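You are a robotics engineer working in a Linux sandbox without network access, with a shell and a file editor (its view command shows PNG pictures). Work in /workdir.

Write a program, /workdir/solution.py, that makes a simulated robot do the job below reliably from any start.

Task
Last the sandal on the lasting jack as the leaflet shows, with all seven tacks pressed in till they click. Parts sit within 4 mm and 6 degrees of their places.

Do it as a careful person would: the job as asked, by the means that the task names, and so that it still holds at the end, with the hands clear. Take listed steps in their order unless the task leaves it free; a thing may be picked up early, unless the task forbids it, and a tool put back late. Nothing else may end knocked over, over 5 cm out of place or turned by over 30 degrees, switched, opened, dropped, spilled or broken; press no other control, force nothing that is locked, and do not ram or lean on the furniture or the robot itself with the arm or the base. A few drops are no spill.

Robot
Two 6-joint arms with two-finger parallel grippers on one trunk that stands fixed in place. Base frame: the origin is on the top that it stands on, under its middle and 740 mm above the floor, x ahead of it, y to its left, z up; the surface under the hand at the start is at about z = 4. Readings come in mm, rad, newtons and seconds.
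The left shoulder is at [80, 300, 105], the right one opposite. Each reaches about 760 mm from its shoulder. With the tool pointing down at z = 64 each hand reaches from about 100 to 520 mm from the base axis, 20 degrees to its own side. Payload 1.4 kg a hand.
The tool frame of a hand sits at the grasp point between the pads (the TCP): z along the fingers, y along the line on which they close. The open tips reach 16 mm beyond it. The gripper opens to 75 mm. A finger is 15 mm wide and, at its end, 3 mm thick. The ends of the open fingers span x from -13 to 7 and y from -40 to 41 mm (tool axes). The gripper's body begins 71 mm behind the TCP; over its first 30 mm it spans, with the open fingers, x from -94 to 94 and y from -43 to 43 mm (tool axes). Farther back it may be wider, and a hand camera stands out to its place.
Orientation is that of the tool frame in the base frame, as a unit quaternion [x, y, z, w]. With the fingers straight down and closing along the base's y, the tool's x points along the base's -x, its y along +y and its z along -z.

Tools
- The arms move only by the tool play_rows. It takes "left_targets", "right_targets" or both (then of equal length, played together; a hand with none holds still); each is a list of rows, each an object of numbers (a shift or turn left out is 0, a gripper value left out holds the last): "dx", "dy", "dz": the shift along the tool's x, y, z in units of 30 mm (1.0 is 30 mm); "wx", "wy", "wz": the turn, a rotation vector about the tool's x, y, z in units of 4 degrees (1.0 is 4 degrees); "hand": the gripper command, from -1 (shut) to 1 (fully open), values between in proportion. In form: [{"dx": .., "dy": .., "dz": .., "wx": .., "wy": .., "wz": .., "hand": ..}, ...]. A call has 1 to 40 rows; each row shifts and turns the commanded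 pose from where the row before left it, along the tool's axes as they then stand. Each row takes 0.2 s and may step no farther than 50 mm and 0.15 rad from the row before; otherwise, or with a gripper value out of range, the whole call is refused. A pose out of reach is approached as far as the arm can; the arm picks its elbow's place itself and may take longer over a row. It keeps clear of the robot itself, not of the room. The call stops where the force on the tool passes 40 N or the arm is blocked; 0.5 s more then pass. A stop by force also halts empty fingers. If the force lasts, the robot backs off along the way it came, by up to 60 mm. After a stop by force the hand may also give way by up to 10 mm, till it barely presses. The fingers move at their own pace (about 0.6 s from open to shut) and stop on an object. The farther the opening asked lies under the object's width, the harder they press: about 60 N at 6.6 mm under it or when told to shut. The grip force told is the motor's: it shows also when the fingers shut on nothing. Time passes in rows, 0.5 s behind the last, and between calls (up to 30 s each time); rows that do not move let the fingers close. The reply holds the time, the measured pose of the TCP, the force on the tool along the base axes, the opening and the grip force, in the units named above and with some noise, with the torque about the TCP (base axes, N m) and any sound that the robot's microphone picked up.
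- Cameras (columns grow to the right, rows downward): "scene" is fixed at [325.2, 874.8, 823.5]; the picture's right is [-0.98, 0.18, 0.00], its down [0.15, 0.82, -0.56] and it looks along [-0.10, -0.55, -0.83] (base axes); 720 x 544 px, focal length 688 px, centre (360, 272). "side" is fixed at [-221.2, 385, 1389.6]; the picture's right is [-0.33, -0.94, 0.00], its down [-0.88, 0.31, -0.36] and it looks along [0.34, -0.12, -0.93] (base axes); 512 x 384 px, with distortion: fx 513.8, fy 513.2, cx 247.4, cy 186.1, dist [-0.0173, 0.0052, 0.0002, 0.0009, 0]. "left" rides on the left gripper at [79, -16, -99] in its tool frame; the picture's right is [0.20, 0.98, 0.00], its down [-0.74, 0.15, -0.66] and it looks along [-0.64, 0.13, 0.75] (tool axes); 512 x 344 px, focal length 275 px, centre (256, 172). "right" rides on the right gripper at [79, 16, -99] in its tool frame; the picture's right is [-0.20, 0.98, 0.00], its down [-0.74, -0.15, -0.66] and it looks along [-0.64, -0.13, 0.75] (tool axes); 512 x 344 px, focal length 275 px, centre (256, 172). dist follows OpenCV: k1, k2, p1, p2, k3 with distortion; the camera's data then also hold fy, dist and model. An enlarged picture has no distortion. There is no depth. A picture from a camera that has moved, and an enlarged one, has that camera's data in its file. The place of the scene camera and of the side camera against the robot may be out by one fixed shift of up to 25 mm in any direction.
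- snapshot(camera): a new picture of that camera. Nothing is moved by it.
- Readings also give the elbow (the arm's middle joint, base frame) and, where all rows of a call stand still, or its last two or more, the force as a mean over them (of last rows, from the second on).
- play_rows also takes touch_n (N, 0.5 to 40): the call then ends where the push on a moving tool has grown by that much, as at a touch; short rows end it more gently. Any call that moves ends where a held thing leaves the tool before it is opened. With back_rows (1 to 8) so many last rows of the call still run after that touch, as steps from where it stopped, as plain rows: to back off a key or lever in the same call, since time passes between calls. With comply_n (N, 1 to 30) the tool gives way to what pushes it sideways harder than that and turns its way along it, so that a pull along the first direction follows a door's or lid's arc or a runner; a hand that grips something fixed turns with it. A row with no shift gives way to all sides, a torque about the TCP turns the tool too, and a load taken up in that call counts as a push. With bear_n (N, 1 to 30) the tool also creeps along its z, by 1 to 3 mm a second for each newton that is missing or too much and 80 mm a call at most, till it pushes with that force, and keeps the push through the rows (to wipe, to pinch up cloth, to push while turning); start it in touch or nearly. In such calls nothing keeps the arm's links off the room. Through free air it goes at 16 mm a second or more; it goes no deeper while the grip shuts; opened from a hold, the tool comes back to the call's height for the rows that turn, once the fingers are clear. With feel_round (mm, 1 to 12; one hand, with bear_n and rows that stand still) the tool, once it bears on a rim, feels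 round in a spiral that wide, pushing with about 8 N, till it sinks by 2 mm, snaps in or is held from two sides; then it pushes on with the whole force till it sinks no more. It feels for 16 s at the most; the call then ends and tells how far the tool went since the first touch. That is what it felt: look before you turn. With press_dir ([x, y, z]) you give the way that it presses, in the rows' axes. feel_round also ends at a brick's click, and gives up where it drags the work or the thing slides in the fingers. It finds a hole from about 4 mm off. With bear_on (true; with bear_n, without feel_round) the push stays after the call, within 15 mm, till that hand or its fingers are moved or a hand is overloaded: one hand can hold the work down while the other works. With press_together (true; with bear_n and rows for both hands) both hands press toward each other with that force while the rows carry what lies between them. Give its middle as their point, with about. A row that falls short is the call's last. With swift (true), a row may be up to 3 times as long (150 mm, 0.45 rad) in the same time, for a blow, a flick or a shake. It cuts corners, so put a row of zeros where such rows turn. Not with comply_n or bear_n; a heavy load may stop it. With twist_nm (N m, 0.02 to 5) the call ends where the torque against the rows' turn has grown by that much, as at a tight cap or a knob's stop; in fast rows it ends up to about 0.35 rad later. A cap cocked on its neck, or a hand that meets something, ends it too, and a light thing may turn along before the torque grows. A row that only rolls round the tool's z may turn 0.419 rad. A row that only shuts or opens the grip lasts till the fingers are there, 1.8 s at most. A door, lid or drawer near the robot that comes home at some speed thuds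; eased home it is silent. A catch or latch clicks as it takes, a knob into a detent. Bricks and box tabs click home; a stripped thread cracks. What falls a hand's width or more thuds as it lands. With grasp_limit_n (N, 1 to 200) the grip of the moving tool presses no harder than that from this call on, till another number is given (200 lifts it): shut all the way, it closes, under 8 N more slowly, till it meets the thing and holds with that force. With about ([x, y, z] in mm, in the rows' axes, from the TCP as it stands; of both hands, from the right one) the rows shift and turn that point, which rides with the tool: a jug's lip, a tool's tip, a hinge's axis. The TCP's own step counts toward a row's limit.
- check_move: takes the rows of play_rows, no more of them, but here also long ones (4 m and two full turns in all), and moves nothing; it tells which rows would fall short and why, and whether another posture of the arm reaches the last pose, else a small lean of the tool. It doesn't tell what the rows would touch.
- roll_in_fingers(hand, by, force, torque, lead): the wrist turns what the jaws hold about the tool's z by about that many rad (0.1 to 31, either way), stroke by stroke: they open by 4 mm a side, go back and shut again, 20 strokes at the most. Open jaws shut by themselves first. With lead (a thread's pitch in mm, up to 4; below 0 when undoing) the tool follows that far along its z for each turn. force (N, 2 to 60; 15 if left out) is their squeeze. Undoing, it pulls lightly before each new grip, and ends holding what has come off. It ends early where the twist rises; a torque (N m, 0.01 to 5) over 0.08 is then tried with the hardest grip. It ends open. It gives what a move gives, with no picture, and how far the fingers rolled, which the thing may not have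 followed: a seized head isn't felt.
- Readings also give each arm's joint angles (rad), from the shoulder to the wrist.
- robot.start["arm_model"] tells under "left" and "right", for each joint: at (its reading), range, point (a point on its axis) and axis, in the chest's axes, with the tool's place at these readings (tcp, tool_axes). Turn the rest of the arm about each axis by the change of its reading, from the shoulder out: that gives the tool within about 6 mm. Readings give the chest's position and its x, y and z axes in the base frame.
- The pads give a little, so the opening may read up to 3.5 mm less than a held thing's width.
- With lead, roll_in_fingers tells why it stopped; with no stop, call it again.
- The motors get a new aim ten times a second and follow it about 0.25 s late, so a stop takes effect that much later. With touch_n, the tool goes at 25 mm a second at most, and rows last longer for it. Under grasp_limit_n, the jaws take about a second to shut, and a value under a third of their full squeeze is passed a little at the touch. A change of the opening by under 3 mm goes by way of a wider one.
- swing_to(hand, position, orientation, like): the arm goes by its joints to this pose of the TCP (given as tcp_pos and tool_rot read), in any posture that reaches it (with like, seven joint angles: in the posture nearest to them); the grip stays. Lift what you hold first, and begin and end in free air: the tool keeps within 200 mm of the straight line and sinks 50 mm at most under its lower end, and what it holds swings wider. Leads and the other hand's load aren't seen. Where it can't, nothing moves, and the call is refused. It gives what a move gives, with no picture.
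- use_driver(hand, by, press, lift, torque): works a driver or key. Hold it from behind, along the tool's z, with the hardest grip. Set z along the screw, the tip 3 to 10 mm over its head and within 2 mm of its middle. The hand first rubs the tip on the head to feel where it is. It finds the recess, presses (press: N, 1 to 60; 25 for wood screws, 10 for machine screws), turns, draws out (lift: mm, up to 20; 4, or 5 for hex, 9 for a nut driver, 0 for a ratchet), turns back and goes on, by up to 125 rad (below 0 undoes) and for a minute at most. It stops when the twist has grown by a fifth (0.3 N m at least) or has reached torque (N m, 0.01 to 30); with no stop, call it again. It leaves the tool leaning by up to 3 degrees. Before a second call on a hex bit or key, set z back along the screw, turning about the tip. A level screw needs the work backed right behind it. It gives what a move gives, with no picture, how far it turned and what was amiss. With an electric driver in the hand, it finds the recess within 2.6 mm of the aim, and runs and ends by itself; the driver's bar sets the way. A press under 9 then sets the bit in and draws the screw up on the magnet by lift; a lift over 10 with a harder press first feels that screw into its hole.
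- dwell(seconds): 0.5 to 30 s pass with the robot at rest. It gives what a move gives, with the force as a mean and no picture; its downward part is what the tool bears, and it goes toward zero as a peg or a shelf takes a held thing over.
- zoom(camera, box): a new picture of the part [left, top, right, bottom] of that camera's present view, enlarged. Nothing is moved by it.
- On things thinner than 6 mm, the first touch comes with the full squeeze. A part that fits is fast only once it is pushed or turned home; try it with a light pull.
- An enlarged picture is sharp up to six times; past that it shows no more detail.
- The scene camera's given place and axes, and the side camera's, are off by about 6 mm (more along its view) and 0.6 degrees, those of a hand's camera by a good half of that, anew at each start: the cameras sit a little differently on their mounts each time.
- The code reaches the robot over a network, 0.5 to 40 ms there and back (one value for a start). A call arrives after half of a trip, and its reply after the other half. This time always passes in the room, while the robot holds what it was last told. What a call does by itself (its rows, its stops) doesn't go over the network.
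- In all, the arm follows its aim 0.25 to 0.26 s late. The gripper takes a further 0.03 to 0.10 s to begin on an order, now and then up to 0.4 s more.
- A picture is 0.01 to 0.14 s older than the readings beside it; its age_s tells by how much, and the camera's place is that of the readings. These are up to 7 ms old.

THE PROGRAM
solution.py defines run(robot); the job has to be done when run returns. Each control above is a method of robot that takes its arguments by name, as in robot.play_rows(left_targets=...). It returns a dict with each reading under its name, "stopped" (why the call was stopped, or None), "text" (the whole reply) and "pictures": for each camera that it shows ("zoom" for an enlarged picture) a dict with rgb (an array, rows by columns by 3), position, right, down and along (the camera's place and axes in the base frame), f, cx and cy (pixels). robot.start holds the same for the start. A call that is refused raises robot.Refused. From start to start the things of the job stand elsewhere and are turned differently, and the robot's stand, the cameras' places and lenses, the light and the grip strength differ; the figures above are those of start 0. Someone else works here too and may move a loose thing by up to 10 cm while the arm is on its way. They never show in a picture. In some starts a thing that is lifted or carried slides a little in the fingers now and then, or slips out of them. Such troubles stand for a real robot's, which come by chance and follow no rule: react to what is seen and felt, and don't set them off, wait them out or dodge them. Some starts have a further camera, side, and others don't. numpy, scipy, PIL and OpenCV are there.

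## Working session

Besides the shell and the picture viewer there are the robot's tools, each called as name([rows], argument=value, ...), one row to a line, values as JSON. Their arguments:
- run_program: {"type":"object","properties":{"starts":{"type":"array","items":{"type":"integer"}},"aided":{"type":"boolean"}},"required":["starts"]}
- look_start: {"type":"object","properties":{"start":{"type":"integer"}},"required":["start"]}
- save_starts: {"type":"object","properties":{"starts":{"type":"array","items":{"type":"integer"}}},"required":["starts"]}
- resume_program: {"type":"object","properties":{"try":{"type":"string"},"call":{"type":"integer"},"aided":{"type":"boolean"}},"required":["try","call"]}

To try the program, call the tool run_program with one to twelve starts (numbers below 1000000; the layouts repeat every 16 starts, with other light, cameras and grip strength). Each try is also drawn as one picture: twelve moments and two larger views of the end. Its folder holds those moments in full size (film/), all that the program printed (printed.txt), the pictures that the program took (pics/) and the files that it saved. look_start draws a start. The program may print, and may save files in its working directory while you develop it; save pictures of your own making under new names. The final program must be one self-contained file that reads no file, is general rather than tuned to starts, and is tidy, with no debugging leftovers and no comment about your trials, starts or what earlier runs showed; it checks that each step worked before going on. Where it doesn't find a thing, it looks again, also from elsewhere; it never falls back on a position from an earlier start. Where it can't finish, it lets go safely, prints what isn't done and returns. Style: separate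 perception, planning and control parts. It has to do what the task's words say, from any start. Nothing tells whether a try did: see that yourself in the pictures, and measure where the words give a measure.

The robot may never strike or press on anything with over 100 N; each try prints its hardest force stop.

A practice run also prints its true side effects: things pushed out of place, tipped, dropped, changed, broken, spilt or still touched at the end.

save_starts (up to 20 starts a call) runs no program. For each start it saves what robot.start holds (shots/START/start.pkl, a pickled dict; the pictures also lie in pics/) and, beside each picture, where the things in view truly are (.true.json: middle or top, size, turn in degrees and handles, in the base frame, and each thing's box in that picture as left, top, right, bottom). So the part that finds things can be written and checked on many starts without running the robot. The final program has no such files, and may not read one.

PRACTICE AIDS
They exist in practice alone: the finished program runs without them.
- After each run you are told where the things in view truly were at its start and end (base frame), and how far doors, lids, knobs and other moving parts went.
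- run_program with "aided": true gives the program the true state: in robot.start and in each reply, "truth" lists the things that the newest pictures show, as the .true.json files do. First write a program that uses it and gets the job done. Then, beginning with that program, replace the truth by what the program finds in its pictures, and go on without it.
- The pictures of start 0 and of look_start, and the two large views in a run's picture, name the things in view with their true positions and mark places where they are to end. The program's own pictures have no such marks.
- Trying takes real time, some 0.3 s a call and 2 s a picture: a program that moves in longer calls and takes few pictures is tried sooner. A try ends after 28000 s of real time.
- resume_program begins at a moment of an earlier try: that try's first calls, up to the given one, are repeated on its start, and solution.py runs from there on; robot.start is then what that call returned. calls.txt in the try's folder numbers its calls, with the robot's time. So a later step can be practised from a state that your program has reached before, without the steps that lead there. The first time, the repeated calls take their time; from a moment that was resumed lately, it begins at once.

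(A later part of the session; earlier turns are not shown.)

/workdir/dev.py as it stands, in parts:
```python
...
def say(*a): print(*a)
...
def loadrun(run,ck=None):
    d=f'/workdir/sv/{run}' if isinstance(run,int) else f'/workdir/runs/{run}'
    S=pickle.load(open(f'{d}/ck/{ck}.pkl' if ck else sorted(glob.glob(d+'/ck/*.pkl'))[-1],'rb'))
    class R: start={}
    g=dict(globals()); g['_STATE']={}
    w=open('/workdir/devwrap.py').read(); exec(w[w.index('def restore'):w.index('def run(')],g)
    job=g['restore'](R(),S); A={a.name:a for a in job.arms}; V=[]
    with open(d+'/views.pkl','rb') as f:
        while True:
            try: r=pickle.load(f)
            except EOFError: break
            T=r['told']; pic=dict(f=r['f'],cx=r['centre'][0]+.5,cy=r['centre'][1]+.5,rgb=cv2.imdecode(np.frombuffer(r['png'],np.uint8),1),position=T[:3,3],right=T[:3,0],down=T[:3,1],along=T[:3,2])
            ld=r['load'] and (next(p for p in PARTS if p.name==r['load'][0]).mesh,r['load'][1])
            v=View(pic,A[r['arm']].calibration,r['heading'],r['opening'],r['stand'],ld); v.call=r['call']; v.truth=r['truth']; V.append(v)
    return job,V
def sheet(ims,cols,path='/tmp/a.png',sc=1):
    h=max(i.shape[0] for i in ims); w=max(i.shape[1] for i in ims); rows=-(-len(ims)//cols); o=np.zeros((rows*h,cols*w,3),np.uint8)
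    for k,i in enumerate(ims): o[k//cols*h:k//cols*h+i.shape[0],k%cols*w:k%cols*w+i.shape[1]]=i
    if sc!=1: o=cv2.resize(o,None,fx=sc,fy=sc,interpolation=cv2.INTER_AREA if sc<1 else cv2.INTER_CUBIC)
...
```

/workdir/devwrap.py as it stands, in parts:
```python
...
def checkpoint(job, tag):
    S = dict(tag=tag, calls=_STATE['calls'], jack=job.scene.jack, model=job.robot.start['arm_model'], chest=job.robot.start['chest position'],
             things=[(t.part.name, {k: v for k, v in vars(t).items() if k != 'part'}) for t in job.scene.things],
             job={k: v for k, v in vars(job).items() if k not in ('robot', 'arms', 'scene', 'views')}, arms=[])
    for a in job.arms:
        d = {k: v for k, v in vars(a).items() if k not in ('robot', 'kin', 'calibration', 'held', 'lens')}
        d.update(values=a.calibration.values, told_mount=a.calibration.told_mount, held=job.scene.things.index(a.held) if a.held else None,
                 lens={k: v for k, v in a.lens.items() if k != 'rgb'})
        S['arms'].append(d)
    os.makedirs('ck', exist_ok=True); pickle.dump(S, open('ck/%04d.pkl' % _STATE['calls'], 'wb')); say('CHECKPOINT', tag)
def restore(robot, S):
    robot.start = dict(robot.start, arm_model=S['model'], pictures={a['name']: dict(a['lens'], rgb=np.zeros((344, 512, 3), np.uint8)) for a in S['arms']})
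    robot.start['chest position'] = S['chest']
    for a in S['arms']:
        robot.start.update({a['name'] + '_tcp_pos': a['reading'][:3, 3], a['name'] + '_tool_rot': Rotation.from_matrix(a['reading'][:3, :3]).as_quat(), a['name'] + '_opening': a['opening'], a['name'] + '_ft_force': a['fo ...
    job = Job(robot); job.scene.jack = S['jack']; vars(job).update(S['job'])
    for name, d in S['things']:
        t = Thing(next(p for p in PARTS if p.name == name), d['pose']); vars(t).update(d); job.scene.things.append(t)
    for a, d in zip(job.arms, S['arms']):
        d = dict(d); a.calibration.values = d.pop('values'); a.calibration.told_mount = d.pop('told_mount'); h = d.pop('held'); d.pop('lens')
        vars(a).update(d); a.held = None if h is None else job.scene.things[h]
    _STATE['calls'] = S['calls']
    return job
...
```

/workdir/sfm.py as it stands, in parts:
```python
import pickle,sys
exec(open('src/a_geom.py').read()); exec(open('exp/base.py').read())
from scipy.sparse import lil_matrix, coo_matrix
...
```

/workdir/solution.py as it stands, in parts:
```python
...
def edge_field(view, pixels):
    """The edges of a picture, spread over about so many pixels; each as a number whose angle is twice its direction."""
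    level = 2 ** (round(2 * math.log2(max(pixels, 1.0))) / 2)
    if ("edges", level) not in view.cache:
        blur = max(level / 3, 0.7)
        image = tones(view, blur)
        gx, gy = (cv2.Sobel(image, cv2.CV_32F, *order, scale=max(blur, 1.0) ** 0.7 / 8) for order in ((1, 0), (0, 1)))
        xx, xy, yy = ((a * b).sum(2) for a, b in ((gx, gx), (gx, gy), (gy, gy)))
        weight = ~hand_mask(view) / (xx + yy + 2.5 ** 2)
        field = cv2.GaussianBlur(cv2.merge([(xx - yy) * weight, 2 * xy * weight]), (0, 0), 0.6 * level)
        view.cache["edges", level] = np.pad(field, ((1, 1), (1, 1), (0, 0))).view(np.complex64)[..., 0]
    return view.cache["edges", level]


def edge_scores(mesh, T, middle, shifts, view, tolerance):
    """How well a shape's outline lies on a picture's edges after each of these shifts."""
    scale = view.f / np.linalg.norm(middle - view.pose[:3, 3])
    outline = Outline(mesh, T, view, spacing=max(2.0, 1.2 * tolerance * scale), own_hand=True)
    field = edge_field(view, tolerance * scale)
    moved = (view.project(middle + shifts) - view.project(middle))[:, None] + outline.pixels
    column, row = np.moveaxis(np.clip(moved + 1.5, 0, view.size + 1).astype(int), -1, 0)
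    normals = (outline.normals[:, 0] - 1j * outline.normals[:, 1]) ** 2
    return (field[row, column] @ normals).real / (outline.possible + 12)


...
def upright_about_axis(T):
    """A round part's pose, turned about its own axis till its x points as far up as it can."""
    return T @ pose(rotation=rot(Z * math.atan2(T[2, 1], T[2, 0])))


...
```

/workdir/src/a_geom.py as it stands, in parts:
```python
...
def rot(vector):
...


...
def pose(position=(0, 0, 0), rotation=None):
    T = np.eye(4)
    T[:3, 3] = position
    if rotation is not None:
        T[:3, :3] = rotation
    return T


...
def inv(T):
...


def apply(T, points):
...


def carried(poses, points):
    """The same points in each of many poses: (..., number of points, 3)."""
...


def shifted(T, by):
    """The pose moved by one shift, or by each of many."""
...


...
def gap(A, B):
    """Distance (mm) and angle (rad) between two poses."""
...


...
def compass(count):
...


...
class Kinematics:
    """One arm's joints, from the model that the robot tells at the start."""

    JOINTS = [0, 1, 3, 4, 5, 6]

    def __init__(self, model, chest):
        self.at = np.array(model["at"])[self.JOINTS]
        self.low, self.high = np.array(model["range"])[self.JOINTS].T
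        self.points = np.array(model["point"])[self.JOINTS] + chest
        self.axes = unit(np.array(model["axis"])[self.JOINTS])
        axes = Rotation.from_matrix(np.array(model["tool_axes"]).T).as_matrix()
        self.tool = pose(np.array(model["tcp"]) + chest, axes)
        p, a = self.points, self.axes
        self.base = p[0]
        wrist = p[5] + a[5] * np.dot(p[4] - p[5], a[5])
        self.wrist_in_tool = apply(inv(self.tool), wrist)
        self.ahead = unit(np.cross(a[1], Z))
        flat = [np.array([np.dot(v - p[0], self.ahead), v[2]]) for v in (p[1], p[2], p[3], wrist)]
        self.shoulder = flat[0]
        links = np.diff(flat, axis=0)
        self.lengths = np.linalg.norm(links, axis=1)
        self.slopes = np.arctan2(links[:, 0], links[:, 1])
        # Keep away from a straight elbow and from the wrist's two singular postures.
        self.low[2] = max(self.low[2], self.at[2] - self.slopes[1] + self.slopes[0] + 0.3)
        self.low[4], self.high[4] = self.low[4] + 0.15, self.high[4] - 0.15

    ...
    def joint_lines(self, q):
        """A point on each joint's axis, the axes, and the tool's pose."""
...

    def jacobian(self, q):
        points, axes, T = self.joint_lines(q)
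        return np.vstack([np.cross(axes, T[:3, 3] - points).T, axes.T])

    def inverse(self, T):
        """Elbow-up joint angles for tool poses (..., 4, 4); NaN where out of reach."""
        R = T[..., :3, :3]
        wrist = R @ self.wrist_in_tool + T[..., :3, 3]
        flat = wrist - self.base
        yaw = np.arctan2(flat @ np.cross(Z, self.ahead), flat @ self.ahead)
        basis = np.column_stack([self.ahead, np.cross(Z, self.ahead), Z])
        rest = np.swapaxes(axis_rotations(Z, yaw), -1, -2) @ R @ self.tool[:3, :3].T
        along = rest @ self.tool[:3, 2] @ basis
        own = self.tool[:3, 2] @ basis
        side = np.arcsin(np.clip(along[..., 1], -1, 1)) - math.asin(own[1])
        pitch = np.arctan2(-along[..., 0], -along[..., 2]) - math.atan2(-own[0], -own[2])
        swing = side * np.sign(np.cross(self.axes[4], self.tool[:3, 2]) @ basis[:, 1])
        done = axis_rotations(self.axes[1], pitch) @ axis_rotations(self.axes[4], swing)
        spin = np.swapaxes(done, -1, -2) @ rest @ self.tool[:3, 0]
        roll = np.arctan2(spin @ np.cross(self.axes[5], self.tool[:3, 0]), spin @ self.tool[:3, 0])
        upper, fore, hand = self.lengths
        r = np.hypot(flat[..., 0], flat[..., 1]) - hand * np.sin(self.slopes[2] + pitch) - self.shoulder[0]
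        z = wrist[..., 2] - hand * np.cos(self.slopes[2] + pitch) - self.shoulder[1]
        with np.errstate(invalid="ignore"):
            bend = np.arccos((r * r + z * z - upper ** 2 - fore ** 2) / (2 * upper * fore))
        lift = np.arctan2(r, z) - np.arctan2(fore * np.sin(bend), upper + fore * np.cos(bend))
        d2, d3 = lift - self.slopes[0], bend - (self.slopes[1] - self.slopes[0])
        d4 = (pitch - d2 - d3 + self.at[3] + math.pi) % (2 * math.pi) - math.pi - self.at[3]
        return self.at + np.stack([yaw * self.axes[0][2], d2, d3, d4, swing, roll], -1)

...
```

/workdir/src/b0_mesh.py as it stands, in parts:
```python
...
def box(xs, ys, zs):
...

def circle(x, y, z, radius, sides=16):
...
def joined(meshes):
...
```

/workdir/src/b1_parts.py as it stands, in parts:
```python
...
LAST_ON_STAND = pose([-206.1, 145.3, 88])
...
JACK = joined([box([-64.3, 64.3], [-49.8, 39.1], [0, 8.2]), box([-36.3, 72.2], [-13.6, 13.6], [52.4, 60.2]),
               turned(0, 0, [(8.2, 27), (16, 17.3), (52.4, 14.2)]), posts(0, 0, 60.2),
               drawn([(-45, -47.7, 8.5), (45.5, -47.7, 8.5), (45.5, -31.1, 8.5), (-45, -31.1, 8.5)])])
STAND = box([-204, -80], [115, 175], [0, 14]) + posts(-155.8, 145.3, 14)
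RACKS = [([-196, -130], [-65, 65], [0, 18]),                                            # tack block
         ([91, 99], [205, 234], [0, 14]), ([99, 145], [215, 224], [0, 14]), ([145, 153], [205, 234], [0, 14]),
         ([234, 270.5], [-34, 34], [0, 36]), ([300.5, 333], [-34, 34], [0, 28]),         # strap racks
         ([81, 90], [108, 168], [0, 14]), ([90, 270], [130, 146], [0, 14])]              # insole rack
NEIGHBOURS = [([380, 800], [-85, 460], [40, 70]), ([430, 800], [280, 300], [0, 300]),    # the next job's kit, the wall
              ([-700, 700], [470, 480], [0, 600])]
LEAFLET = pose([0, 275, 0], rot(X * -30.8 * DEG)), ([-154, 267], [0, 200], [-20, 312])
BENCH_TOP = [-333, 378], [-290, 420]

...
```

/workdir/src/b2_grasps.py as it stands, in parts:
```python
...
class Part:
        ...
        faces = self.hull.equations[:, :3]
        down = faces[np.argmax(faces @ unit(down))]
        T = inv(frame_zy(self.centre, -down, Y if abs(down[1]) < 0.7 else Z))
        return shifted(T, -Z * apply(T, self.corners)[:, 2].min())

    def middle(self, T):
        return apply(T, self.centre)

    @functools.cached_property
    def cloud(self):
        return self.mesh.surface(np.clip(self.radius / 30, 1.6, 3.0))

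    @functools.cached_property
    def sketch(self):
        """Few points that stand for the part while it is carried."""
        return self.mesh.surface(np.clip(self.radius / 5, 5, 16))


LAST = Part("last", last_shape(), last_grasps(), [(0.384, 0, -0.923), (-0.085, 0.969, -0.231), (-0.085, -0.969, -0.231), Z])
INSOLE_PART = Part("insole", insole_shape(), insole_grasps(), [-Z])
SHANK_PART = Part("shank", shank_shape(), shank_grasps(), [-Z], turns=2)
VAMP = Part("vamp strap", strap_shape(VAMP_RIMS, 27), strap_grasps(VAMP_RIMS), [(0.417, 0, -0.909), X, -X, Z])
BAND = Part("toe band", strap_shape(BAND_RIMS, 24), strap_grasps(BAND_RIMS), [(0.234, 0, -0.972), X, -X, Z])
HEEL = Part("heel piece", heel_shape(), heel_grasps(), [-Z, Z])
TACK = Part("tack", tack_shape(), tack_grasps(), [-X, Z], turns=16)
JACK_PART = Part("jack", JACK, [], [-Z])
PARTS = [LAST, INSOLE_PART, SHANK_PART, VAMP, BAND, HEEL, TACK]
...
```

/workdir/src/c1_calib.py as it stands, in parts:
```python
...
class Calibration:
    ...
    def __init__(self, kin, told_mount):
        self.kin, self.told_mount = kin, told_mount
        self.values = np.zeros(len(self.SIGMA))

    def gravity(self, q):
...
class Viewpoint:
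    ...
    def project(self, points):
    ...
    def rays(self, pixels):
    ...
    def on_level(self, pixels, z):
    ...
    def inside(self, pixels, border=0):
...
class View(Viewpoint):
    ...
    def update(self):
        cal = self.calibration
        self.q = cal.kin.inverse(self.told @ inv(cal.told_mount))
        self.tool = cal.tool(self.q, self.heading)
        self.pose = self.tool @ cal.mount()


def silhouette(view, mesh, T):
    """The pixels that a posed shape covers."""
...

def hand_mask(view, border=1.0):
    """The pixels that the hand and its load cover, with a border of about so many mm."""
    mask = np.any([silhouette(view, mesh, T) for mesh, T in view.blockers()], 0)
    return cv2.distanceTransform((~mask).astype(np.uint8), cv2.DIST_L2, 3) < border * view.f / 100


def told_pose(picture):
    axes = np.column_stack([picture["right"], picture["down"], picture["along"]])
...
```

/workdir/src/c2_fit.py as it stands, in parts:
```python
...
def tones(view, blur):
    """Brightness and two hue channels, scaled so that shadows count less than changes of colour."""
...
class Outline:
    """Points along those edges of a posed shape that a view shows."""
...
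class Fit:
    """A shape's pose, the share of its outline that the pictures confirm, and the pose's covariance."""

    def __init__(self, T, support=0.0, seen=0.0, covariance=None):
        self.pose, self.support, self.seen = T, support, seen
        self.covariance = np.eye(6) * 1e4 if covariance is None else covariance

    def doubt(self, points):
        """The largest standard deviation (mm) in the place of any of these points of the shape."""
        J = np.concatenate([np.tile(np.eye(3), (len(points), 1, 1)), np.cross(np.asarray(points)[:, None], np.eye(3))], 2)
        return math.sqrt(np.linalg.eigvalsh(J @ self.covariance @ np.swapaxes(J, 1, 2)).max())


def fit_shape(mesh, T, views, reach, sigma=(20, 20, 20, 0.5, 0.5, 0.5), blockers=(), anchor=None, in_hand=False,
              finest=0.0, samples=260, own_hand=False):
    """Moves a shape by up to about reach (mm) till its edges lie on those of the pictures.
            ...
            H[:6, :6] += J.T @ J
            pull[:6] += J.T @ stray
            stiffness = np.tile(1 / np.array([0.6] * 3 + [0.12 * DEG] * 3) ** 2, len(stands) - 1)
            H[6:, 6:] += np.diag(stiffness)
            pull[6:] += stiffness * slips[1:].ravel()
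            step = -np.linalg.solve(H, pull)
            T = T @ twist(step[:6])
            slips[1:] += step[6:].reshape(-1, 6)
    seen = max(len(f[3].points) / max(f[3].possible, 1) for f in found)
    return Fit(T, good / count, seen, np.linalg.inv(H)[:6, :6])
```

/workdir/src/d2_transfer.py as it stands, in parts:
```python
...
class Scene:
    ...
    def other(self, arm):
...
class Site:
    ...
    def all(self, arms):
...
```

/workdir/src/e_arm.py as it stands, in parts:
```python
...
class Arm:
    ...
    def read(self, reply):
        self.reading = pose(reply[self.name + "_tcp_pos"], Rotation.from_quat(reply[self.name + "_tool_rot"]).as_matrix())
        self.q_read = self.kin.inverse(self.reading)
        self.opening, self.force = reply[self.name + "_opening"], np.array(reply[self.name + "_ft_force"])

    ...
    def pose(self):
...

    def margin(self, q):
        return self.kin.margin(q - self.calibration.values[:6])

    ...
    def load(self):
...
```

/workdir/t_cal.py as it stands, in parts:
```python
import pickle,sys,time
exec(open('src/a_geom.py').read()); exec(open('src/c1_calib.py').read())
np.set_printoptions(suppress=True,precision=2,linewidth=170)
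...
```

```bash
cd /workdir && python - <<'E'
s=open('src/a_geom.py').read()
s=s.replace('''    """One arm's joints, from the model that the robot tells at the start."""
''','''    """One arm's joints, from the model that the robot tells at the start. Its level takes readings to the bench's frame."""
''')
s=s.replace("""        self.base = p[0]
""","""        self.base, self.level = p[0], np.eye(4)
""")
s=s.replace("""        T = np.eye(4)
        for j in range(6):""","""        T = self.level
        for j in range(6):""")
s=s.replace("""        R = T[..., :3, :3]
        wrist = R @""","""        T = inv(self.level) @ T
        R = T[..., :3, :3]
        wrist = R @""")
s=s.replace('''    def jacobian(self, q):
        points, axes, T = self.joint_lines(q)
        return np.vstack([np.cross(axes, T[:3, 3] - points).T, axes.T])

''','')
open('src/a_geom.py','w').write(s)
s=open('src/c1_calib.py').read()
s=s.replace("cal.kin.inverse(self.told @ inv","cal.kin.inverse(cal.kin.level @ self.told @ inv")
open('src/c1_calib.py','w').write(s)
s=open('src/e_arm.py').read()
s=s.replace("self.q_read = self.kin.inverse(self.reading)","self.q_read = self.kin.inverse(self.kin.level @ self.reading)")
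s=s.replace('''    def margin(self, q):''','''    def level(self, change):
        self.kin.level, self.command = change @ self.kin.level, change @ self.command

    def margin(self, q):''')
open('src/e_arm.py','w').write(s)
s=open('devwrap.py').read()
s=s.replace("d.update(values=","d.update(klevel=a.kin.level, values=").replace("d = dict(d); a.cal","d = dict(d); a.kin.level = d.pop('klevel', np.eye(4)); a.cal")
open('devwrap.py','w').write(s)
E
cat >> t_search.py <<'E'
BY={p.name:p for p in PARTS}
def levelled(n):
    job,V=loadrun(n); T,J,fits=pickle.load(open(f'sv/{n}/fit.pkl','rb'))
    J0=pose(J[:3,3]*[1,1,0],rot(Z*math.atan2(J[1,0],J[0,0]))); C=J0@inv(J)
    for a in job.arms: a.level(C)
    for v in V: v.update()
    job.scene.jack=J0; job.views=V
    return job,V,[(BY[nm],t,C@P,s,apply(C@inv(T),t['centre'])) for nm,t,P,s in fits]
E
python - <<'E'
from t_search import *
from collections import defaultdict
S=defaultdict(list); ims=[]
for n in range(16):
    job,V,F=levelled(n)
    print(n,[(p.name[:4],round(s,2),int(np.linalg.norm(p.middle(P)-c))) for p,t,P,s,c in F if s<0.7 or np.linalg.norm(p.middle(P)-c)>4])
    F=[f for f in F if f[3]>0.7 and np.linalg.norm(f[0].middle(f[2])-f[4])<5]
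    for v in V[n%2::2]:
        rgb=v.rgb.astype(np.float32)+4; L=np.log(rgb); hm=hand_mask(v,2)
        yy,xx=np.mgrid[:344,:512]; P=apply(inv(job.scene.jack),v.on_level(np.stack([xx,yy],-1),0))
        tab=~hm&(np.abs(P[...,0])<300)&(np.abs(P[...,1])<230)
        if tab.sum()<5000: continue
        ch=np.stack([L[...,0]-L[...,1],L[...,2]-L[...,1],L[...,1]],-1); g=tab&(ch[...,0]<-0.12)&(ch[...,1]<0.02)&(ch[...,1]>-0.3)
        ref=np.median(ch[g],0); S['ref'].append(ref[None]); c=ch-ref
        M={}
        for p,t,T,s,_ in F:
            m=silhouette(v,p.mesh,T); M[p.name]=M.get(p.name,False)|m
        M['jack']=silhouette(v,JACK,job.scene.jack); M['rack']=silhouette(v,joined([STAND]+[box(*r) for r in RACKS]),job.scene.jack)
        al=sum(m.astype(int) for m in M.values())
        for k,m in M.items():
            m=cv2.erode((m&(al==1)&~hm).astype(np.uint8),np.ones((3,3)))>0
            if m.sum()>10: S[k].append(c[m][np.random.randint(m.sum(),size=150)])
        m=tab&(cv2.dilate((al>0).astype(np.uint8),np.ones((5,5)))==0); S['table'].append(c[m][np.random.randint(m.sum(),size=300)])
pickle.dump(dict(S),open('/tmp/col.pkl','wb'))
for k,a in S.items():
    a=np.concatenate(a); print(k,len(a),*[np.percentile(a[:,i],[5,25,50,75,95]) for i in range(3)])
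    if k!='ref':
        h=np.histogram2d(a[:,1],a[:,0],bins=(100,100),range=((-1.5,0.5),(-0.4,1.6)))[0]; h=(255*np.log1p(h)/np.log1p(h.max())).astype(np.uint8)
        im=cv2.cvtColor(cv2.resize(h,None,fx=2,fy=2,interpolation=0),cv2.COLOR_GRAY2RGB); im[150,:]=im[:,40]=im[-1]=im[:,-1]=(90,0,0); cv2.putText(im,k,(60,195),0,.5,(255,255,0)); ims.append(im)
sheet(ims,5)
E
```

```text
0 [('last', np.float64(0.5), 23), ('heel', np.float64(0.95), 13), ('tack', np.float64(0.58), 9), ('tack', np.float64(0.92), 6)]
1 [('last', np.float64(0.66), 4), ('tack', np.float64(0.48), 6), ('tack', np.float64(0.82), 11), ('tack', np.float64(0.4), 2), ('tack', np.float64(0.84), 4)]
2 [('tack', np.float64(0.96), 15), ('tack', np.float64(0.4), 6)]
3 [('tack', np.float64(0.95), 7), ('tack', np.float64(0.84), 12)]
4 [('last', np.float64(0.44), 27), ('vamp', np.float64(0.68), 0)]
5 [('vamp', np.float64(0.45), 18), ('tack', np.float64(0.83), 18)]
6 [('tack', np.float64(0.57), 1), ('tack', np.float64(0.84), 10), ('tack', np.float64(0.43), 7)]
7 [('shan', np.float64(0.48), 21), ('vamp', np.float64(0.58), 9), ('tack', np.float64(0.79), 9), ('tack', np.float64(0.97), 16)]
8 [('shan', np.float64(0.52), 11), ('tack', np.float64(0.89), 14)]
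9 [('last', np.float64(0.48), 27)]
10 [('shan', np.float64(0.68), 7), ('tack', np.float64(0.65), 5)]
11 [('vamp', np.float64(0.57), 1)]
12 []
13 [('last', np.float64(0.34), 7), ('tack', np.float64(0.98), 4), ('tack', np.float64(1.0), 9), ('tack', np.float64(0.5), 3)]
14 [('tack', np.float64(0.94), 4), ('tack', np.float64(0.97), 10)]
15 []
ref 128 [-0.31 -0.28 -0.26 -0.24 -0.22] [-0.21 -0.19 -0.16 -0.14 -0.11] [4.56 4.65 4.76 4.82 4.97]
insole 18150 [0.33 0.41 0.43 0.44 0.45] [-0.2  -0.17 -0.16 -0.14 -0.1 ] [0.1  0.44 0.49 0.54 0.61]
shank 9600 [0.15 0.22 0.25 0.27 0.31] [0.05 0.11 0.14 0.16 0.18] [-0.44 -0.33 -0.23 -0.07  0.28]
vamp strap 8700 [0.2  0.31 0.39 0.47 0.64] [-0.    0.05  0.09  0.14  0.18] [-0.94 -0.66 -0.47 -0.12  0.48]
toe band 10050 [0.26 0.33 0.35 0.37 0.39] [-0.04  0.02  0.04  0.06  0.09] [-0.79 -0.43 -0.18  0.    0.34]
tack 16500 [0.41 0.91 1.11 1.25 1.39] [-0.09 -0.02  0.02  0.06  0.11] [-1.33 -0.88 -0.67 -0.46 -0.14]
jack 17100 [0.11 0.17 0.22 0.28 0.31] [0.07 0.13 0.17 0.22 0.25] [-0.94 -0.45 -0.23  0.13  0.65]
rack 19200 [0.21 0.43 0.45 0.48 0.53] [-0.34 -0.24 -0.21 -0.18 -0.07] [-0.73 -0.34  0.04  0.27  0.37]
table 38400 [-0.03 -0.02 -0.    0.02  0.05] [-0.03 -0.01 -0.    0.01  0.02] [-0.34 -0.08  0.01  0.06  0.14]
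last 10050 [0.11 0.19 0.21 0.22 0.25] [-0.45 -0.37 -0.32 -0.26 -0.1 ] [-0.82 -0.41 -0.22 -0.1   0.02]
heel piece 6000 [0.24 0.35 0.46 0.49 0.52] [-0.73 -0.55 -0.5  -0.38 -0.13] [-0.65 -0.12  0.06  0.29  0.75]
```

View /tmp/a.png

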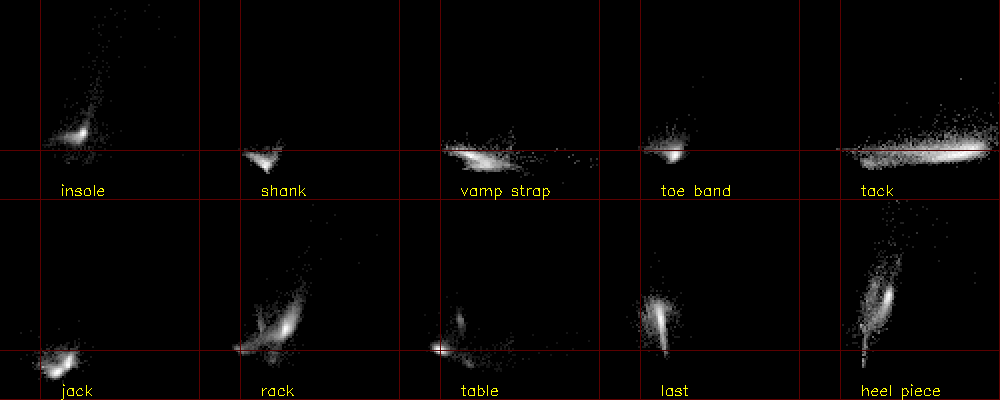

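```bash
cd /workdir && python - <<'E'
s=open('src/b1_parts.py').read()
s=s.replace("NEIGHBOURS = [","BENCH = joined([JACK, STAND] + [box(*rack) for rack in RACKS])\nNEIGHBOURS = [")
s=s.replace("BENCH_TOP = [-333, 378], [-290, 420]","WORK_AREA = np.array([[-400, -290], [385, 330]])")
open('src/b1_parts.py','w').write(s)
s=open('src/c1_calib.py').read()
s=s.replace("        self.values = np.zeros(len(self.SIGMA))\n","        self.values, self.bench_hue = np.zeros(len(self.SIGMA)), np.zeros(2, np.float32)\n")
s=s.replace('''def hand_mask(view, border=1.0):
    """The pixels that the hand and its load cover, with a border of about so many mm."""
    mask = np.any([silhouette(view, mesh, T) for mesh, T in view.blockers()], 0)
    return cv2.distanceTransform((~mask).astype(np.uint8), cv2.DIST_L2, 3) < border * view.f / 100
''','''def hand_mask(view, border=1.0):
    """The pixels that the hand and its load cover, with a border of about so many mm."""
    if ("hand", border) not in view.cache:
        mask = np.any([silhouette(view, mesh, T) for mesh, T in view.blockers()], 0)
        view.cache["hand", border] = cv2.distanceTransform((~mask).astype(np.uint8), cv2.DIST_L2, 3) < border * view.f / 100
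    return view.cache["hand", border]
''')
open('src/c1_calib.py','w').write(s)
s=open('devwrap.py').read()
s=s.replace("d.update(klevel=","d.update(hue=a.calibration.bench_hue, klevel=").replace("d = dict(d); a.kin","d = dict(d); a.calibration.bench_hue = d.pop('hue', None); a.kin")
open('devwrap.py','w').write(s)
E
cat > src/c3_search.py <<'E'


# ======================================================================
# Perception: finding things by their colour and their edges
# ======================================================================

HUES = {    # the logarithms of red and of blue over green, less those of the bench; then their spreads
    None: (0, 0, 0.06, 0.05), JACK_PART: (0.16, 0.21, 0.05, 0.05), LAST: (0.2, -0.33, 0.06, 0.11),
    INSOLE_PART: (0.43, -0.16, 0.05, 0.05), SHANK_PART: (0.24, 0.12, 0.05, 0.05), VAMP: (0.44, 0.09, 0.15, 0.06),
    BAND: (0.35, 0.04, 0.05, 0.05), HEEL: (0.42, -0.52, 0.12, 0.18), TACK: (1.2, 0.02, 0.4, 0.14)}


def hues(view):
    if "hues" not in view.cache:
        light = np.log(cv2.GaussianBlur(view.rgb.astype(np.float32), (0, 0), 0.6) + 4)
        view.cache["hues"] = light[..., [0, 2]] - light[..., 1:2]
    return view.cache["hues"]


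def bench_hue(views):
    """The commonest green in one camera's pictures."""
    samples = np.concatenate([hues(v)[::3, ::3][~hand_mask(v)[::3, ::3]] for v in views])
    counts, reds, blues = np.histogram2d(*samples.T, bins=60, range=((-0.7, -0.1), (-0.5, 0.1)))
    r, b = np.unravel_index(ndimage.gaussian_filter(counts, 2).argmax(), counts.shape)
    return np.median(samples[np.abs(samples - [reds[r], blues[b]]).max(1) < 0.06], 0)


def likeness(view, part):
    """For each pixel, how like a part's colour it is (0 to 1); None stands for the bench."""
    if ("like", part) not in view.cache:
        hue = np.float32(HUES[part])
        off = (((hues(view) - view.calibration.bench_hue - hue[:2]) / hue[2:]) ** 2).sum(2)
        view.cache["like", part] = (1 / (1 + (off / 2.5) ** 2)).astype(np.float16)
    return view.cache["like", part].astype(np.float32)


def open_sight(view):
    """The pixels that look down at the bench past the hand."""
    if "sight" not in view.cache:
        pixels = np.stack(np.meshgrid(*map(np.arange, view.size)), -1)
        view.cache["sight"] = (view.rays(pixels)[..., 2] < -0.25) & ~hand_mask(view, 2.0)
    return view.cache["sight"]


class Block:
    """A grid of points in space, along the axes of a frame."""

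    def __init__(self, frame, low, high, cell):
        self.frame = frame @ pose(low) @ np.diag(np.r_[np.broadcast_to(cell, 3), 1])
        self.shape, self.cell = np.ceil((np.array(high) - low) / cell).astype(int) + 1, np.min(cell)

    def spread(self, view, image):
        """A picture's values at the points (z, y, x)."""
        lens = np.array([[view.f, 0, view.centre[0]], [0, view.f, view.centre[1]], [0, 0, 1]])
        P = lens @ (inv(view.pose) @ self.frame)[:3]
        return np.array([cv2.warpPerspective(image, np.c_[P[:, :2], P[:, 3] + z * P[:, 2]], self.shape[:2].tolist(),
                                             flags=cv2.INTER_LINEAR | cv2.WARP_INVERSE_MAP) for z in range(self.shape[2])])

    def votes(self, views, part):
        """How far the pictures agree that each point has a part's colour (1), another's (-0.25) or the bench's (-1)."""
        total = 0
        for view in views:
            vote = 1.25 * likeness(view, part) - 0.25 - 0.75 * likeness(view, None)
            total = total + self.spread(view, cv2.merge([vote, np.ones_like(vote)]) * open_sight(view)[..., None])
        return total[..., 0] / (total[..., 1] + 0.5)

    def at(self, values, points):
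        index = np.clip(apply(np.linalg.inv(self.frame), points) + 0.5, 0, self.shape - 1).astype(int)
        return values[index[..., 2], index[..., 1], index[..., 0]]

    def points(self):
        return apply(self.frame, np.moveaxis(np.indices(self.shape[::-1])[::-1], 0, -1))


def blobs(part, views, block, allowed, count):
    """The places where the pictures agree best on a spot of a part's colour and about its size."""
    size = {TACK: 3, SHANK_PART: 6, VAMP: 12, BAND: 10, HEEL: 12}.get(part, 22) / block.cell
    votes, points = np.maximum(block.votes(views, part), 0), block.points()
    score = np.array([cv2.GaussianBlur(v, (0, 0), size) - 0.8 * cv2.GaussianBlur(v, (0, 0), 3.5 * size) for v in votes])
    score, places = score * allowed(points), []
    while len(places) < count and score.max() > 0.04:
        places.append(points[np.unravel_index(score.argmax(), score.shape)])
        score[:, np.linalg.norm(points[0, ..., :2] - places[-1][:2], axis=-1) < 0.8 * part.radius] = 0
    return places


def best_views(views, middle, radius, count):
    """Those views that show most of a place, and largest."""
    def merit(view):
        pixels = view.project(middle + compass(8) * radius * 0.6)
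        column, row = np.round(pixels[view.inside(pixels, 2)]).astype(int).T
        away = view.pose[:3, 3] - middle
        return open_sight(view)[row, column].sum() ** 2 * away[2] / (away @ away) * math.sqrt(view.f)

    return [view for view in sorted(views, key=merit, reverse=True)[:count] if merit(view) > 0]


def edge_field(view, pixels):
    """The edges of a picture, spread over about so many pixels; each as a number whose angle is twice its direction."""
    level = 2 ** (round(2 * math.log2(max(pixels, 1.0))) / 2)
    if ("edges", level) not in view.cache:
        blur = max(level / 3, 0.7)
        image = tones(view, blur)
        gx, gy = (cv2.Sobel(image, cv2.CV_32F, *order, scale=max(blur, 1.0) ** 0.7 / 8) for order in ((1, 0), (0, 1)))
        xx, xy, yy = ((a * b).sum(2) for a, b in ((gx, gx), (gx, gy), (gy, gy)))
        weight = ~hand_mask(view) / (xx + yy + 2.5 ** 2)
        field = cv2.GaussianBlur(cv2.merge([(xx - yy) * weight, 2 * xy * weight]), (0, 0), 0.6 * level)
        view.cache["edges", level] = np.pad(field, ((1, 1), (1, 1), (0, 0))).view(np.complex64)[..., 0]
    return view.cache["edges", level]


def edge_scores(mesh, T, middle, shifts, view, tolerance):
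    """How well a shape's outline lies on a picture's edges after each of these shifts."""
    scale = view.f / np.linalg.norm(middle - view.pose[:3, 3])
    outline = Outline(mesh, T, view, spacing=max(2.0, 1.2 * tolerance * scale), own_hand=True)
    field = edge_field(view, tolerance * scale)
    moved = (view.project(middle + shifts) - view.project(middle))[:, None] + outline.pixels
    column, row = np.moveaxis(np.clip(moved + 1.5, 0, view.size + 1).astype(int), -1, 0)
    normals = (outline.normals[:, 0] - 1j * outline.normals[:, 1]) ** 2
    return (field[row, column] @ normals).real / (outline.possible + 12)


class Search:
    """A search for a part's pose near one place."""

    def __init__(self, part, middle, views, blockers=()):
        self.part, self.middle, self.blockers = part, middle, blockers
        self.views = best_views(views, middle, part.radius, 7)
        self.spread, self.step = 0.45 * part.radius, max(part.radius / 15, 1.2)
        reach = part.radius + self.spread
        self.block = Block(pose(), (middle - reach).clip([-1e4, -1e4, -2]), middle + reach, 0.8 * self.step)
        self.votes = self.block.votes(self.views, part) if self.views else None

    def colour(self, poses):
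        return self.block.at(self.votes, carried(poses, self.part.tinted)).mean(-1)

    def resting(self):
        """Likely poses among those in which the part lies still on something level."""
        part, found = self.part, []
        steps = np.arange(-self.spread, self.spread + 0.1, self.step)
        for rest in part.rests:
            level = max(self.middle[2] - part.middle(rest)[2], 0)
            heights = [0] if part is JACK_PART else np.unique(np.r_[0, np.maximum(level + self.step * np.arange(-3, 4, 1.5), 0)])
            shifts = np.stack(np.meshgrid(steps, steps, heights), -1).reshape(-1, 3)
            count = 1 if part is TACK and abs(rest[2, 2]) > 0.9 else int(2.6 * part.radius / self.step)
            for yaw in np.arange(count // (2 if part is SHANK_PART else 1)) * 2 * math.pi / count:
                T = pose(self.middle * [1, 1, 0], rot(Z * yaw)) @ rest
                colours = self.colour(shifted(T, shifts)) + 0.03 * (shifts[:, 2] == 0)
                best = np.argsort(-colours)[:40]
                found.append((colours[best[0]], T, shifts[best], colours[best]))
        poses = []
        for _, T, shifts, colours in sorted(found, key=lambda item: -item[0])[:36]:
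            edges = np.mean([edge_scores(part.mesh, T, part.middle(T), shifts, v, self.step) for v in self.views[:3]], 0)
            poses.append(((colours + 3 * edges).max(), shifted(T, shifts[(colours + 3 * edges).argmax()])))
        return [T for _, T in sorted(poses, key=lambda item: -item[0])]

    def tumbled(self):
        """Likely poses among all, for a part that leans on something."""
        part, rng, count = self.part, np.random.default_rng(0), 2500
        poses = shifted(np.eye(4), self.middle + rng.normal(0, self.spread / 2, (count, 3)))
        poses[:, :3, :3] = Rotation.random(count, random_state=rng).as_matrix()
        to_middle = pose(-part.centre)
        scores = self.colour(poses @ to_middle)
        for k, size in enumerate(np.geomspace(0.3, 0.03, 60)):
            tried = shifted(poses, rng.normal(0, 0.6 * size * part.radius, (len(poses), 3)))
            tried[:, :3, :3] = Rotation.from_rotvec(rng.normal(0, size, (len(poses), 3))).as_matrix() @ poses[:, :3, :3]
            tried[:, 2, 3] -= np.minimum(carried(tried @ to_middle, part.corners)[..., 2].min(1), 0)
            new = self.colour(tried @ to_middle)
            poses[new > scores], scores = tried[new > scores], np.maximum(new, scores)
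            order = np.argsort(-scores)[:max(int(len(poses) * 0.955), 150)]
            poses, scores = poses[order], scores[order]
        return list(poses @ to_middle)

    def fitted(self, T, sigma):
        fit = fit_shape(self.part.mesh, T, self.views[:5], 2 * self.step, sigma, self.blockers, samples=160)
        fit.merit = fit.support + 0.5 * min(self.colour(fit.pose), 0.7) - 0.25
        return fit

    def best(self, expected=()):
        """The best fit; its merit is near 1 where both the edges and the colour are right."""
        if not self.views:
            return Fit(np.eye(4))
        fits = [self.fitted(T, (10, 10, 3, 0.1, 0.1, 0.3)) for T in list(expected) + distinct(self.part, self.resting(), 6)]
        if max(fit.merit for fit in fits) < 0.88 and self.part not in (TACK, JACK_PART):
            fits += [self.fitted(T, (10, 10, 10, 0.3, 0.3, 0.3)) for T in distinct(self.part, self.tumbled(), 8)]
        return max(fits, key=lambda fit: fit.merit)


def distinct(part, poses, count):
    chosen = []
    for T in poses:
        if len(chosen) < count and all(gap(T, other @ turn)[1] > 0.3 for other in chosen for turn in part.turns):
            chosen.append(T)
    return chosen


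def upright_about_axis(T):
    """A round part's pose, turned about its own axis till its x points as far up as it can."""
    return T @ pose(rotation=rot(Z * math.atan2(T[2, 1], T[2, 0])))


def find_jack(views):
    """The jack's fit, refined on all of the furniture around it."""
    block = Block(pose(), [60, -520, 8], [560, 520, 8], 4.0)
    places = blobs(JACK_PART, views, block, lambda points: 1, 3)
    best = max((Search(JACK_PART, place + 35 * Z, views).best() for place in places), key=lambda fit: fit.merit, default=Fit(pose()))
    loose = (20, 20, 20, 0.1, 0.1, 0.1)
    best.pose = fit_shape(BENCH, fit_shape(JACK, best.pose, views, 3, loose).pose, views, 3, loose, samples=600).pose
    return best


def work_block(jack, top, cell):
    return Block(jack, np.r_[WORK_AREA[0], 2], np.r_[WORK_AREA[1], top], cell)


def on_bench(jack, points):
    """Which points are not behind the leaflet's face."""
    x, y, _ = np.moveaxis(apply(inv(jack @ LEAFLET[0]), points), -1, 0)
    return (y < -6) | (x < LEAFLET[1][0][0] - 6) | (x > LEAFLET[1][0][1] + 6)


def find_parts(part, views, jack, known, count):
    """Fits for so many parts of one kind on the bench, apart from the known (part, pose) pairs; the best first."""
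    same = [other.middle(T) for other, T in known if other is part]
    blockers = [(JACK, jack)] + [(other.mesh, T) for other, T in known if other is LAST]

    def allowed(points):
        return on_bench(jack, points) & np.all([np.linalg.norm(points - middle, axis=-1) > 12 for middle in same] + [points[..., 2] > 0], 0)

    block = work_block(jack, {LAST: 80, INSOLE_PART: 26}.get(part, 32), (3, 3, 13) if part is LAST else (3, 3, 5))
    expected = [jack @ LAST_ON_STAND] if part is LAST else []
    fits = []
    for place in blobs(part, views, block, allowed, count + 3):
        if sum(fit.merit > 0.8 for fit in fits) < count:
            near = [T for T in expected if np.linalg.norm(part.middle(T) - place) < 0.6 * part.radius]
            fits.append(Search(part, place, views, blockers).best(near))
            say("  found", part.name, place.round(), part.middle(fits[-1].pose).round(), round(fits[-1].support, 2), round(fits[-1].merit, 2))  #D
    chosen = []
    for fit in sorted(fits, key=lambda fit: -fit.merit):
        if all(np.linalg.norm(part.middle(fit.pose) - middle) > 9 for middle in same):
            chosen.append(fit)
            same.append(part.middle(fit.pose))
    return chosen[:count]
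E
python - <<'E'
s=open('/workdir/src/b2_grasps.py').read()
s=s.replace('''    @functools.cached_property
    def sketch(self):''','''    @functools.cached_property
    def tinted(self):
        """Some points of the surface that have the part's colour."""
        points = self.cloud[self.cloud[:, 2] > 0.5] if self.name == "tack" else self.cloud
        return points[np.random.default_rng(0).permutation(len(points))[:90]]

    @functools.cached_property
    def sketch(self):''')
open('/workdir/src/b2_grasps.py','w').write(s)
s=open('/workdir/src/c2_fit.py').read()
s=s.replace("self.pose, self.support, self.seen = T, support, seen","self.pose, self.support, self.seen, self.merit = T, support, seen, support")
open('/workdir/src/c2_fit.py','w').write(s)
E
cat > t_a.py <<'E'
from t_search import *
import dev
if len(sys.argv)>2: dev.say=lambda *a:0
for n in map(int,sys.argv[1:]):
    job,V,F=levelled(n); t0=time.time()
    for a in job.arms: a.calibration.bench_hue=bench_hue([v for v in V if v.calibration is a.calibration])
    j=find_jack(V); line=f'{n} jack {j.merit:.2f} {gap(j.pose,job.scene.jack)[0]:.0f} t{time.time()-t0:.0f}|'; known=[]
    for part in PARTS:
        fits=find_parts(part,V,job.scene.jack,known,7 if part is TACK else 1); line+=' '+part.name[:4]
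        for f in fits:
            d,t=min([(np.linalg.norm(part.middle(f.pose)-c),t) for p,t,_,_,c in F if p is part],key=lambda x:x[0]); 
            tilt=math.degrees(math.acos(f.pose[2,2])); ok=d<3.5 and min(abs(tilt-t['tilt']),abs(180-tilt-t['tilt']))<6
            line+=' %d'%(100*f.merit)+('' if ok else f"(!{d:.0f},{tilt:.0f}/{t['tilt']})")
            if f.merit>0.6: known.append((part,f.pose))
    print(line,f't{time.time()-t0:.0f}',flush=True); pickle.dump([(p.name,T) for p,T in known],open(f'sv/{n}/found.pkl','wb'))
E
python t_a.py 2
```

```text
  found last [430.  60.  80.] [428. 118.  55.] 0.92 0.99
  found insole [271. 189.  17.] [288. 193. -50.] 0.24 0.34
  found insole [ 334. -361.   27.] [ 404. -404.   95.] 0.61 0.51
  found insole [418. -72.   7.] [ 412. -150.   13.] 0.88 0.72
  found insole [ 427. -228.    2.] [ 412. -152.   12.] 0.98 0.8
  found shank [564. 129.  27.] [560. 133.  27.] 0.57 0.67
  found shank [562.  57.  32.] [566.  61.  31.] 0.52 0.62
  found shank [338. 371.   2.] [336. 386.   6.] 0.46 0.56
  found shank [ 488. -175.    2.] [ 497. -173.    0.] 0.82 0.85
  found vamp strap [ 557. -174.   22.] [ 541. -140.   36.] 0.66 0.76
  found vamp strap [559. -87.  32.] [ 563. -106.   27.] 0.47 0.57
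  found vamp strap [ 552. -132.   27.] [ 557. -117.   18.] 0.48 0.58
  found vamp strap [571. 186.  27.] [582. 182.  64.] 0.36 0.45
  found toe band [ 126. -113.    2.] [ 124. -110.   15.] 0.94 0.99
  found heel piece [142.  36.  27.] [147.  29.  15.] 0.89 0.98
  found tack [ 349. -100.    7.] [346. -94.   3.] 0.86 0.89
  found tack [340. 317.   7.] [341. 310.   6.] 0.82 0.8
  found tack [ 213. -109.    7.] [ 211. -105.    5.] 0.86 0.86
  found tack [200. 101.   7.] [195. 103.   5.] 0.87 0.84
  found tack [527. -35.   7.] [520. -39.   5.] 0.86 0.86
  found tack [336. 305.  17.] [341. 310.   5.] 0.86 0.84
  found tack [515. -35.  17.] [519. -39.   5.] 0.85 0.85
2 jack 0.73 0 t2| last 98 inso 80 shan 85 vamp 75(!279,139/78) toe  99 heel 98 tack 88 85 85 84 83(!1,97/90) t20
```

```bash
cd /workdir && python - <<'E'
s=open('src/c3_search.py').read()
s=s.replace("INSOLE_PART: (0.43, -0.16, 0.05, 0.05)","INSOLE_PART: (0.4, -0.15, 0.08, 0.07)")
s=s.replace('''def open_sight(view):
    """The pixels that look down at the bench past the hand."""
    if "sight" not in view.cache:
        pixels = np.stack(np.meshgrid(*map(np.arange, view.size)), -1)
        view.cache["sight"] = (view.rays(pixels)[..., 2] < -0.25) & ~hand_mask(view, 2.0)
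    return view.cache["sight"]
''','''def open_sight(view, jack=None):
    """The pixels that look down at the bench past the hand and, once the jack's pose is known, past the leaflet."""
    if ("sight", jack is None) not in view.cache:
        pixels = np.stack(np.meshgrid(*map(np.arange, view.size)), -1)
        sight = (view.rays(pixels)[..., 2] < -0.25) & ~hand_mask(view, 2.0)
        view.cache["sight", jack is None] = sight if jack is None else sight & on_bench(jack, view.on_level(pixels, 0))
    return view.cache["sight", jack is None]
''')
s=s.replace("def votes(self, views, part):","def votes(self, views, part, jack):").replace("* open_sight(view)[..., None])","* open_sight(view, jack)[..., None])")
s=s.replace("def blobs(part, views, block, allowed, count):","def blobs(part, views, jack, block, allowed, count):").replace("block.votes(views, part), 0)","block.votes(views, part, jack), 0)")
s=s.replace("< 0.8 * part.radius] = 0","< max(0.8 * part.radius, 16)] = 0")
s=s.replace("def __init__(self, part, middle, views, blockers=()):","def __init__(self, part, middle, views, jack=None, blockers=()):").replace("self.block.votes(self.views, part)","self.block.votes(self.views, part, jack)")
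s=s.replace("blobs(JACK_PART, views, block,","blobs(JACK_PART, views, None, block,").replace("blobs(part, views, block, allowed, count + 3)","blobs(part, views, jack, block, allowed, count + 4)").replace("Search(part, place, views, blockers)","Search(part, place, views, jack, blockers)")
open('src/c3_search.py','w').write(s)
E
python t_a.py 0 1 2 3 4 5 6 7 > /tmp/i1 & python t_a.py 8 9 10 11 12 13 14 15 >/tmp/i2; wait; cat /tmp/i1 /tmp/i2
```

```text
0 jack 0.64 0 t3| last 86 inso 99(!4,7/0) shan 100 vamp 59(!111,47/79) toe  98 heel 82(!6,173/0) tack 81(!3,97/90) 79(!2,100/90) 74(!13,93/90) 69(!17,78/90) 60(!24,93/90) 48(!14,179/90) 43(!77,175/90) t19
8 jack 0.69 0 t5| last 87(!4,24/23) inso 101 shan 110(!203,80/28) vamp 55(!207,29/90) toe  101 heel 99 tack 87(!3,79/90) 86(!12,175/90) 84(!2,97/90) 83(!10,177/90) 82 82(!9,172/90) 82 t25
9 jack 0.69 0 t4| last 88 inso 104(!2,6/0) shan 87(!523,84/0) vamp 65(!114,95/90) toe  103 heel 90 tack 88(!11,173/90) 84(!5,94/90) 79(!15,91/90) 78 73(!2,84/90) 49(!292,88/90) 47(!18,96/90) t23
10 jack 0.68 0 t2| last 93 inso 102 shan 64(!12,159/0) vamp 49(!138,15/90) toe  92 heel 93 tack 88 87(!13,94/90) 87 86 86 79 66(!14,91/90) t19
11 jack 0.66 0 t2| last 71 inso 102 shan 82 vamp 62(!239,29/68) toe  101 heel 86 tack 90 89 87 86(!9,169/90) 86(!3,96/90) 83 81 t17
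12 jack 0.70 0 t2| last 88 inso 108 shan 88 vamp 79(!474,124/90) toe  92 heel 96 tack 97 91 91(!1,98/90) 90(!1,97/90) 89(!3,98/90) 87(!10,174/90) 86 t15
13 jack 0.71 0 t2| last 93 inso 105 shan 108(!272,0/0) vamp 54(!22,75/82) toe  105 heel 98(!4,1/0) tack 94 89 88 82 70(!17,103/90) 67(!29,84/90) 39(!64,86/90) t16
14 jack 0.69 0 t2| last 99 inso 104(!1,6/0) shan 109(!278,0/0) vamp 60(!529,93/90) toe  101 heel 93 tack 96 94 94 92(!2,83/90) 91(!3,81/90) 91 83 t15
15 jack 0.74 0 t2| last 98(!4,75/76) inso 107 shan 94(!2,174/0) vamp 65(!468,106/90) toe  86 heel 84 tack 95(!1,100/90) 94 94 94 91 91 89 t17Traceback (most recent call last):
  File "/workdir/t_a.py", line 11, in <module>
    d,t=min([(np.linalg.norm(part.middle(f.pose)-c),t) for p,t,_,_,c in F if p is part],key=lambda x:x[0]);
        ~~~^^^^^^^^^^^^^^^^^^^^^^^^^^^^^^^^^^^^^^^^^^^^^^^^^^^^^^^^^^^^^^^^^^^^^^^^^^^^^^^^^^^^^^^^^^^^^^^
ValueError: min() iterable argument is empty
```

```bash
cd /workdir && python - <<'E'
s=open('src/c3_search.py').read()
s=s.replace("""                T = pose(self.middle * [1, 1, 0], rot(Z * yaw)) @ rest
""","""                T = pose(rotation=rot(Z * yaw)) @ rest
                T = shifted(T, (self.middle - apply(T, part.tinted.mean(0))) * [1, 1, 0])
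""")
s=s.replace("self.spread, self.step = 0.45 * part.radius,","self.spread, self.step = max(0.45 * part.radius, 8.4),")
s=s.replace("0.7) - 0.25\n","0.7) - 0.25 - 0.3 * max(1.6 - fit.seen, 0)\n")
open('src/c3_search.py','w').write(s)
s=open('src/c2_fit.py').read()
s=s.replace("seen = max(len(f[3].points)","seen = sum(len(f[3].points)")
s=s.replace('''"""A shape's pose, the share of its outline that the pictures confirm, and the pose's covariance."""''','''"""A shape's pose, the share of its outline that the pictures confirm, how many whole outlines they show, and the covariance."""''')
open('src/c2_fit.py','w').write(s)
E
sed -i 's/if p is part\],key/if p is part]+[(999,dict(tilt=0))],key/' t_a.py
python - <<'E'
from t_search import *
ims=[]
for n in (8,14):
    job,V,F=levelled(n); J=job.scene.jack
    for a in job.arms: a.calibration.bench_hue=bench_hue([v for v in V if v.calibration is a.calibration])
    b=work_block(J,32,(3,3,5))
    for part in (VAMP,SHANK_PART):
        v=b.votes(V,part,J).max(0); ims.append(cv2.cvtColor((127+127*v).astype(np.uint8),cv2.COLOR_GRAY2RGB))
        for p,t,_,_,c in F:
            if p is part: cv2.circle(ims[-1],tuple(apply(np.linalg.inv(b.frame),c)[:2].astype(int).tolist()),20,(255,0,0))
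    t=sum(b.spread(v,likeness(v,None)*open_sight(v,J)) for v in V)[0]; ims.append(cv2.cvtColor((255*np.minimum(t/2,1)).astype(np.uint8),cv2.COLOR_GRAY2RGB))
sheet(ims,3,sc=1.7)
E
```

```text
(no output)
```

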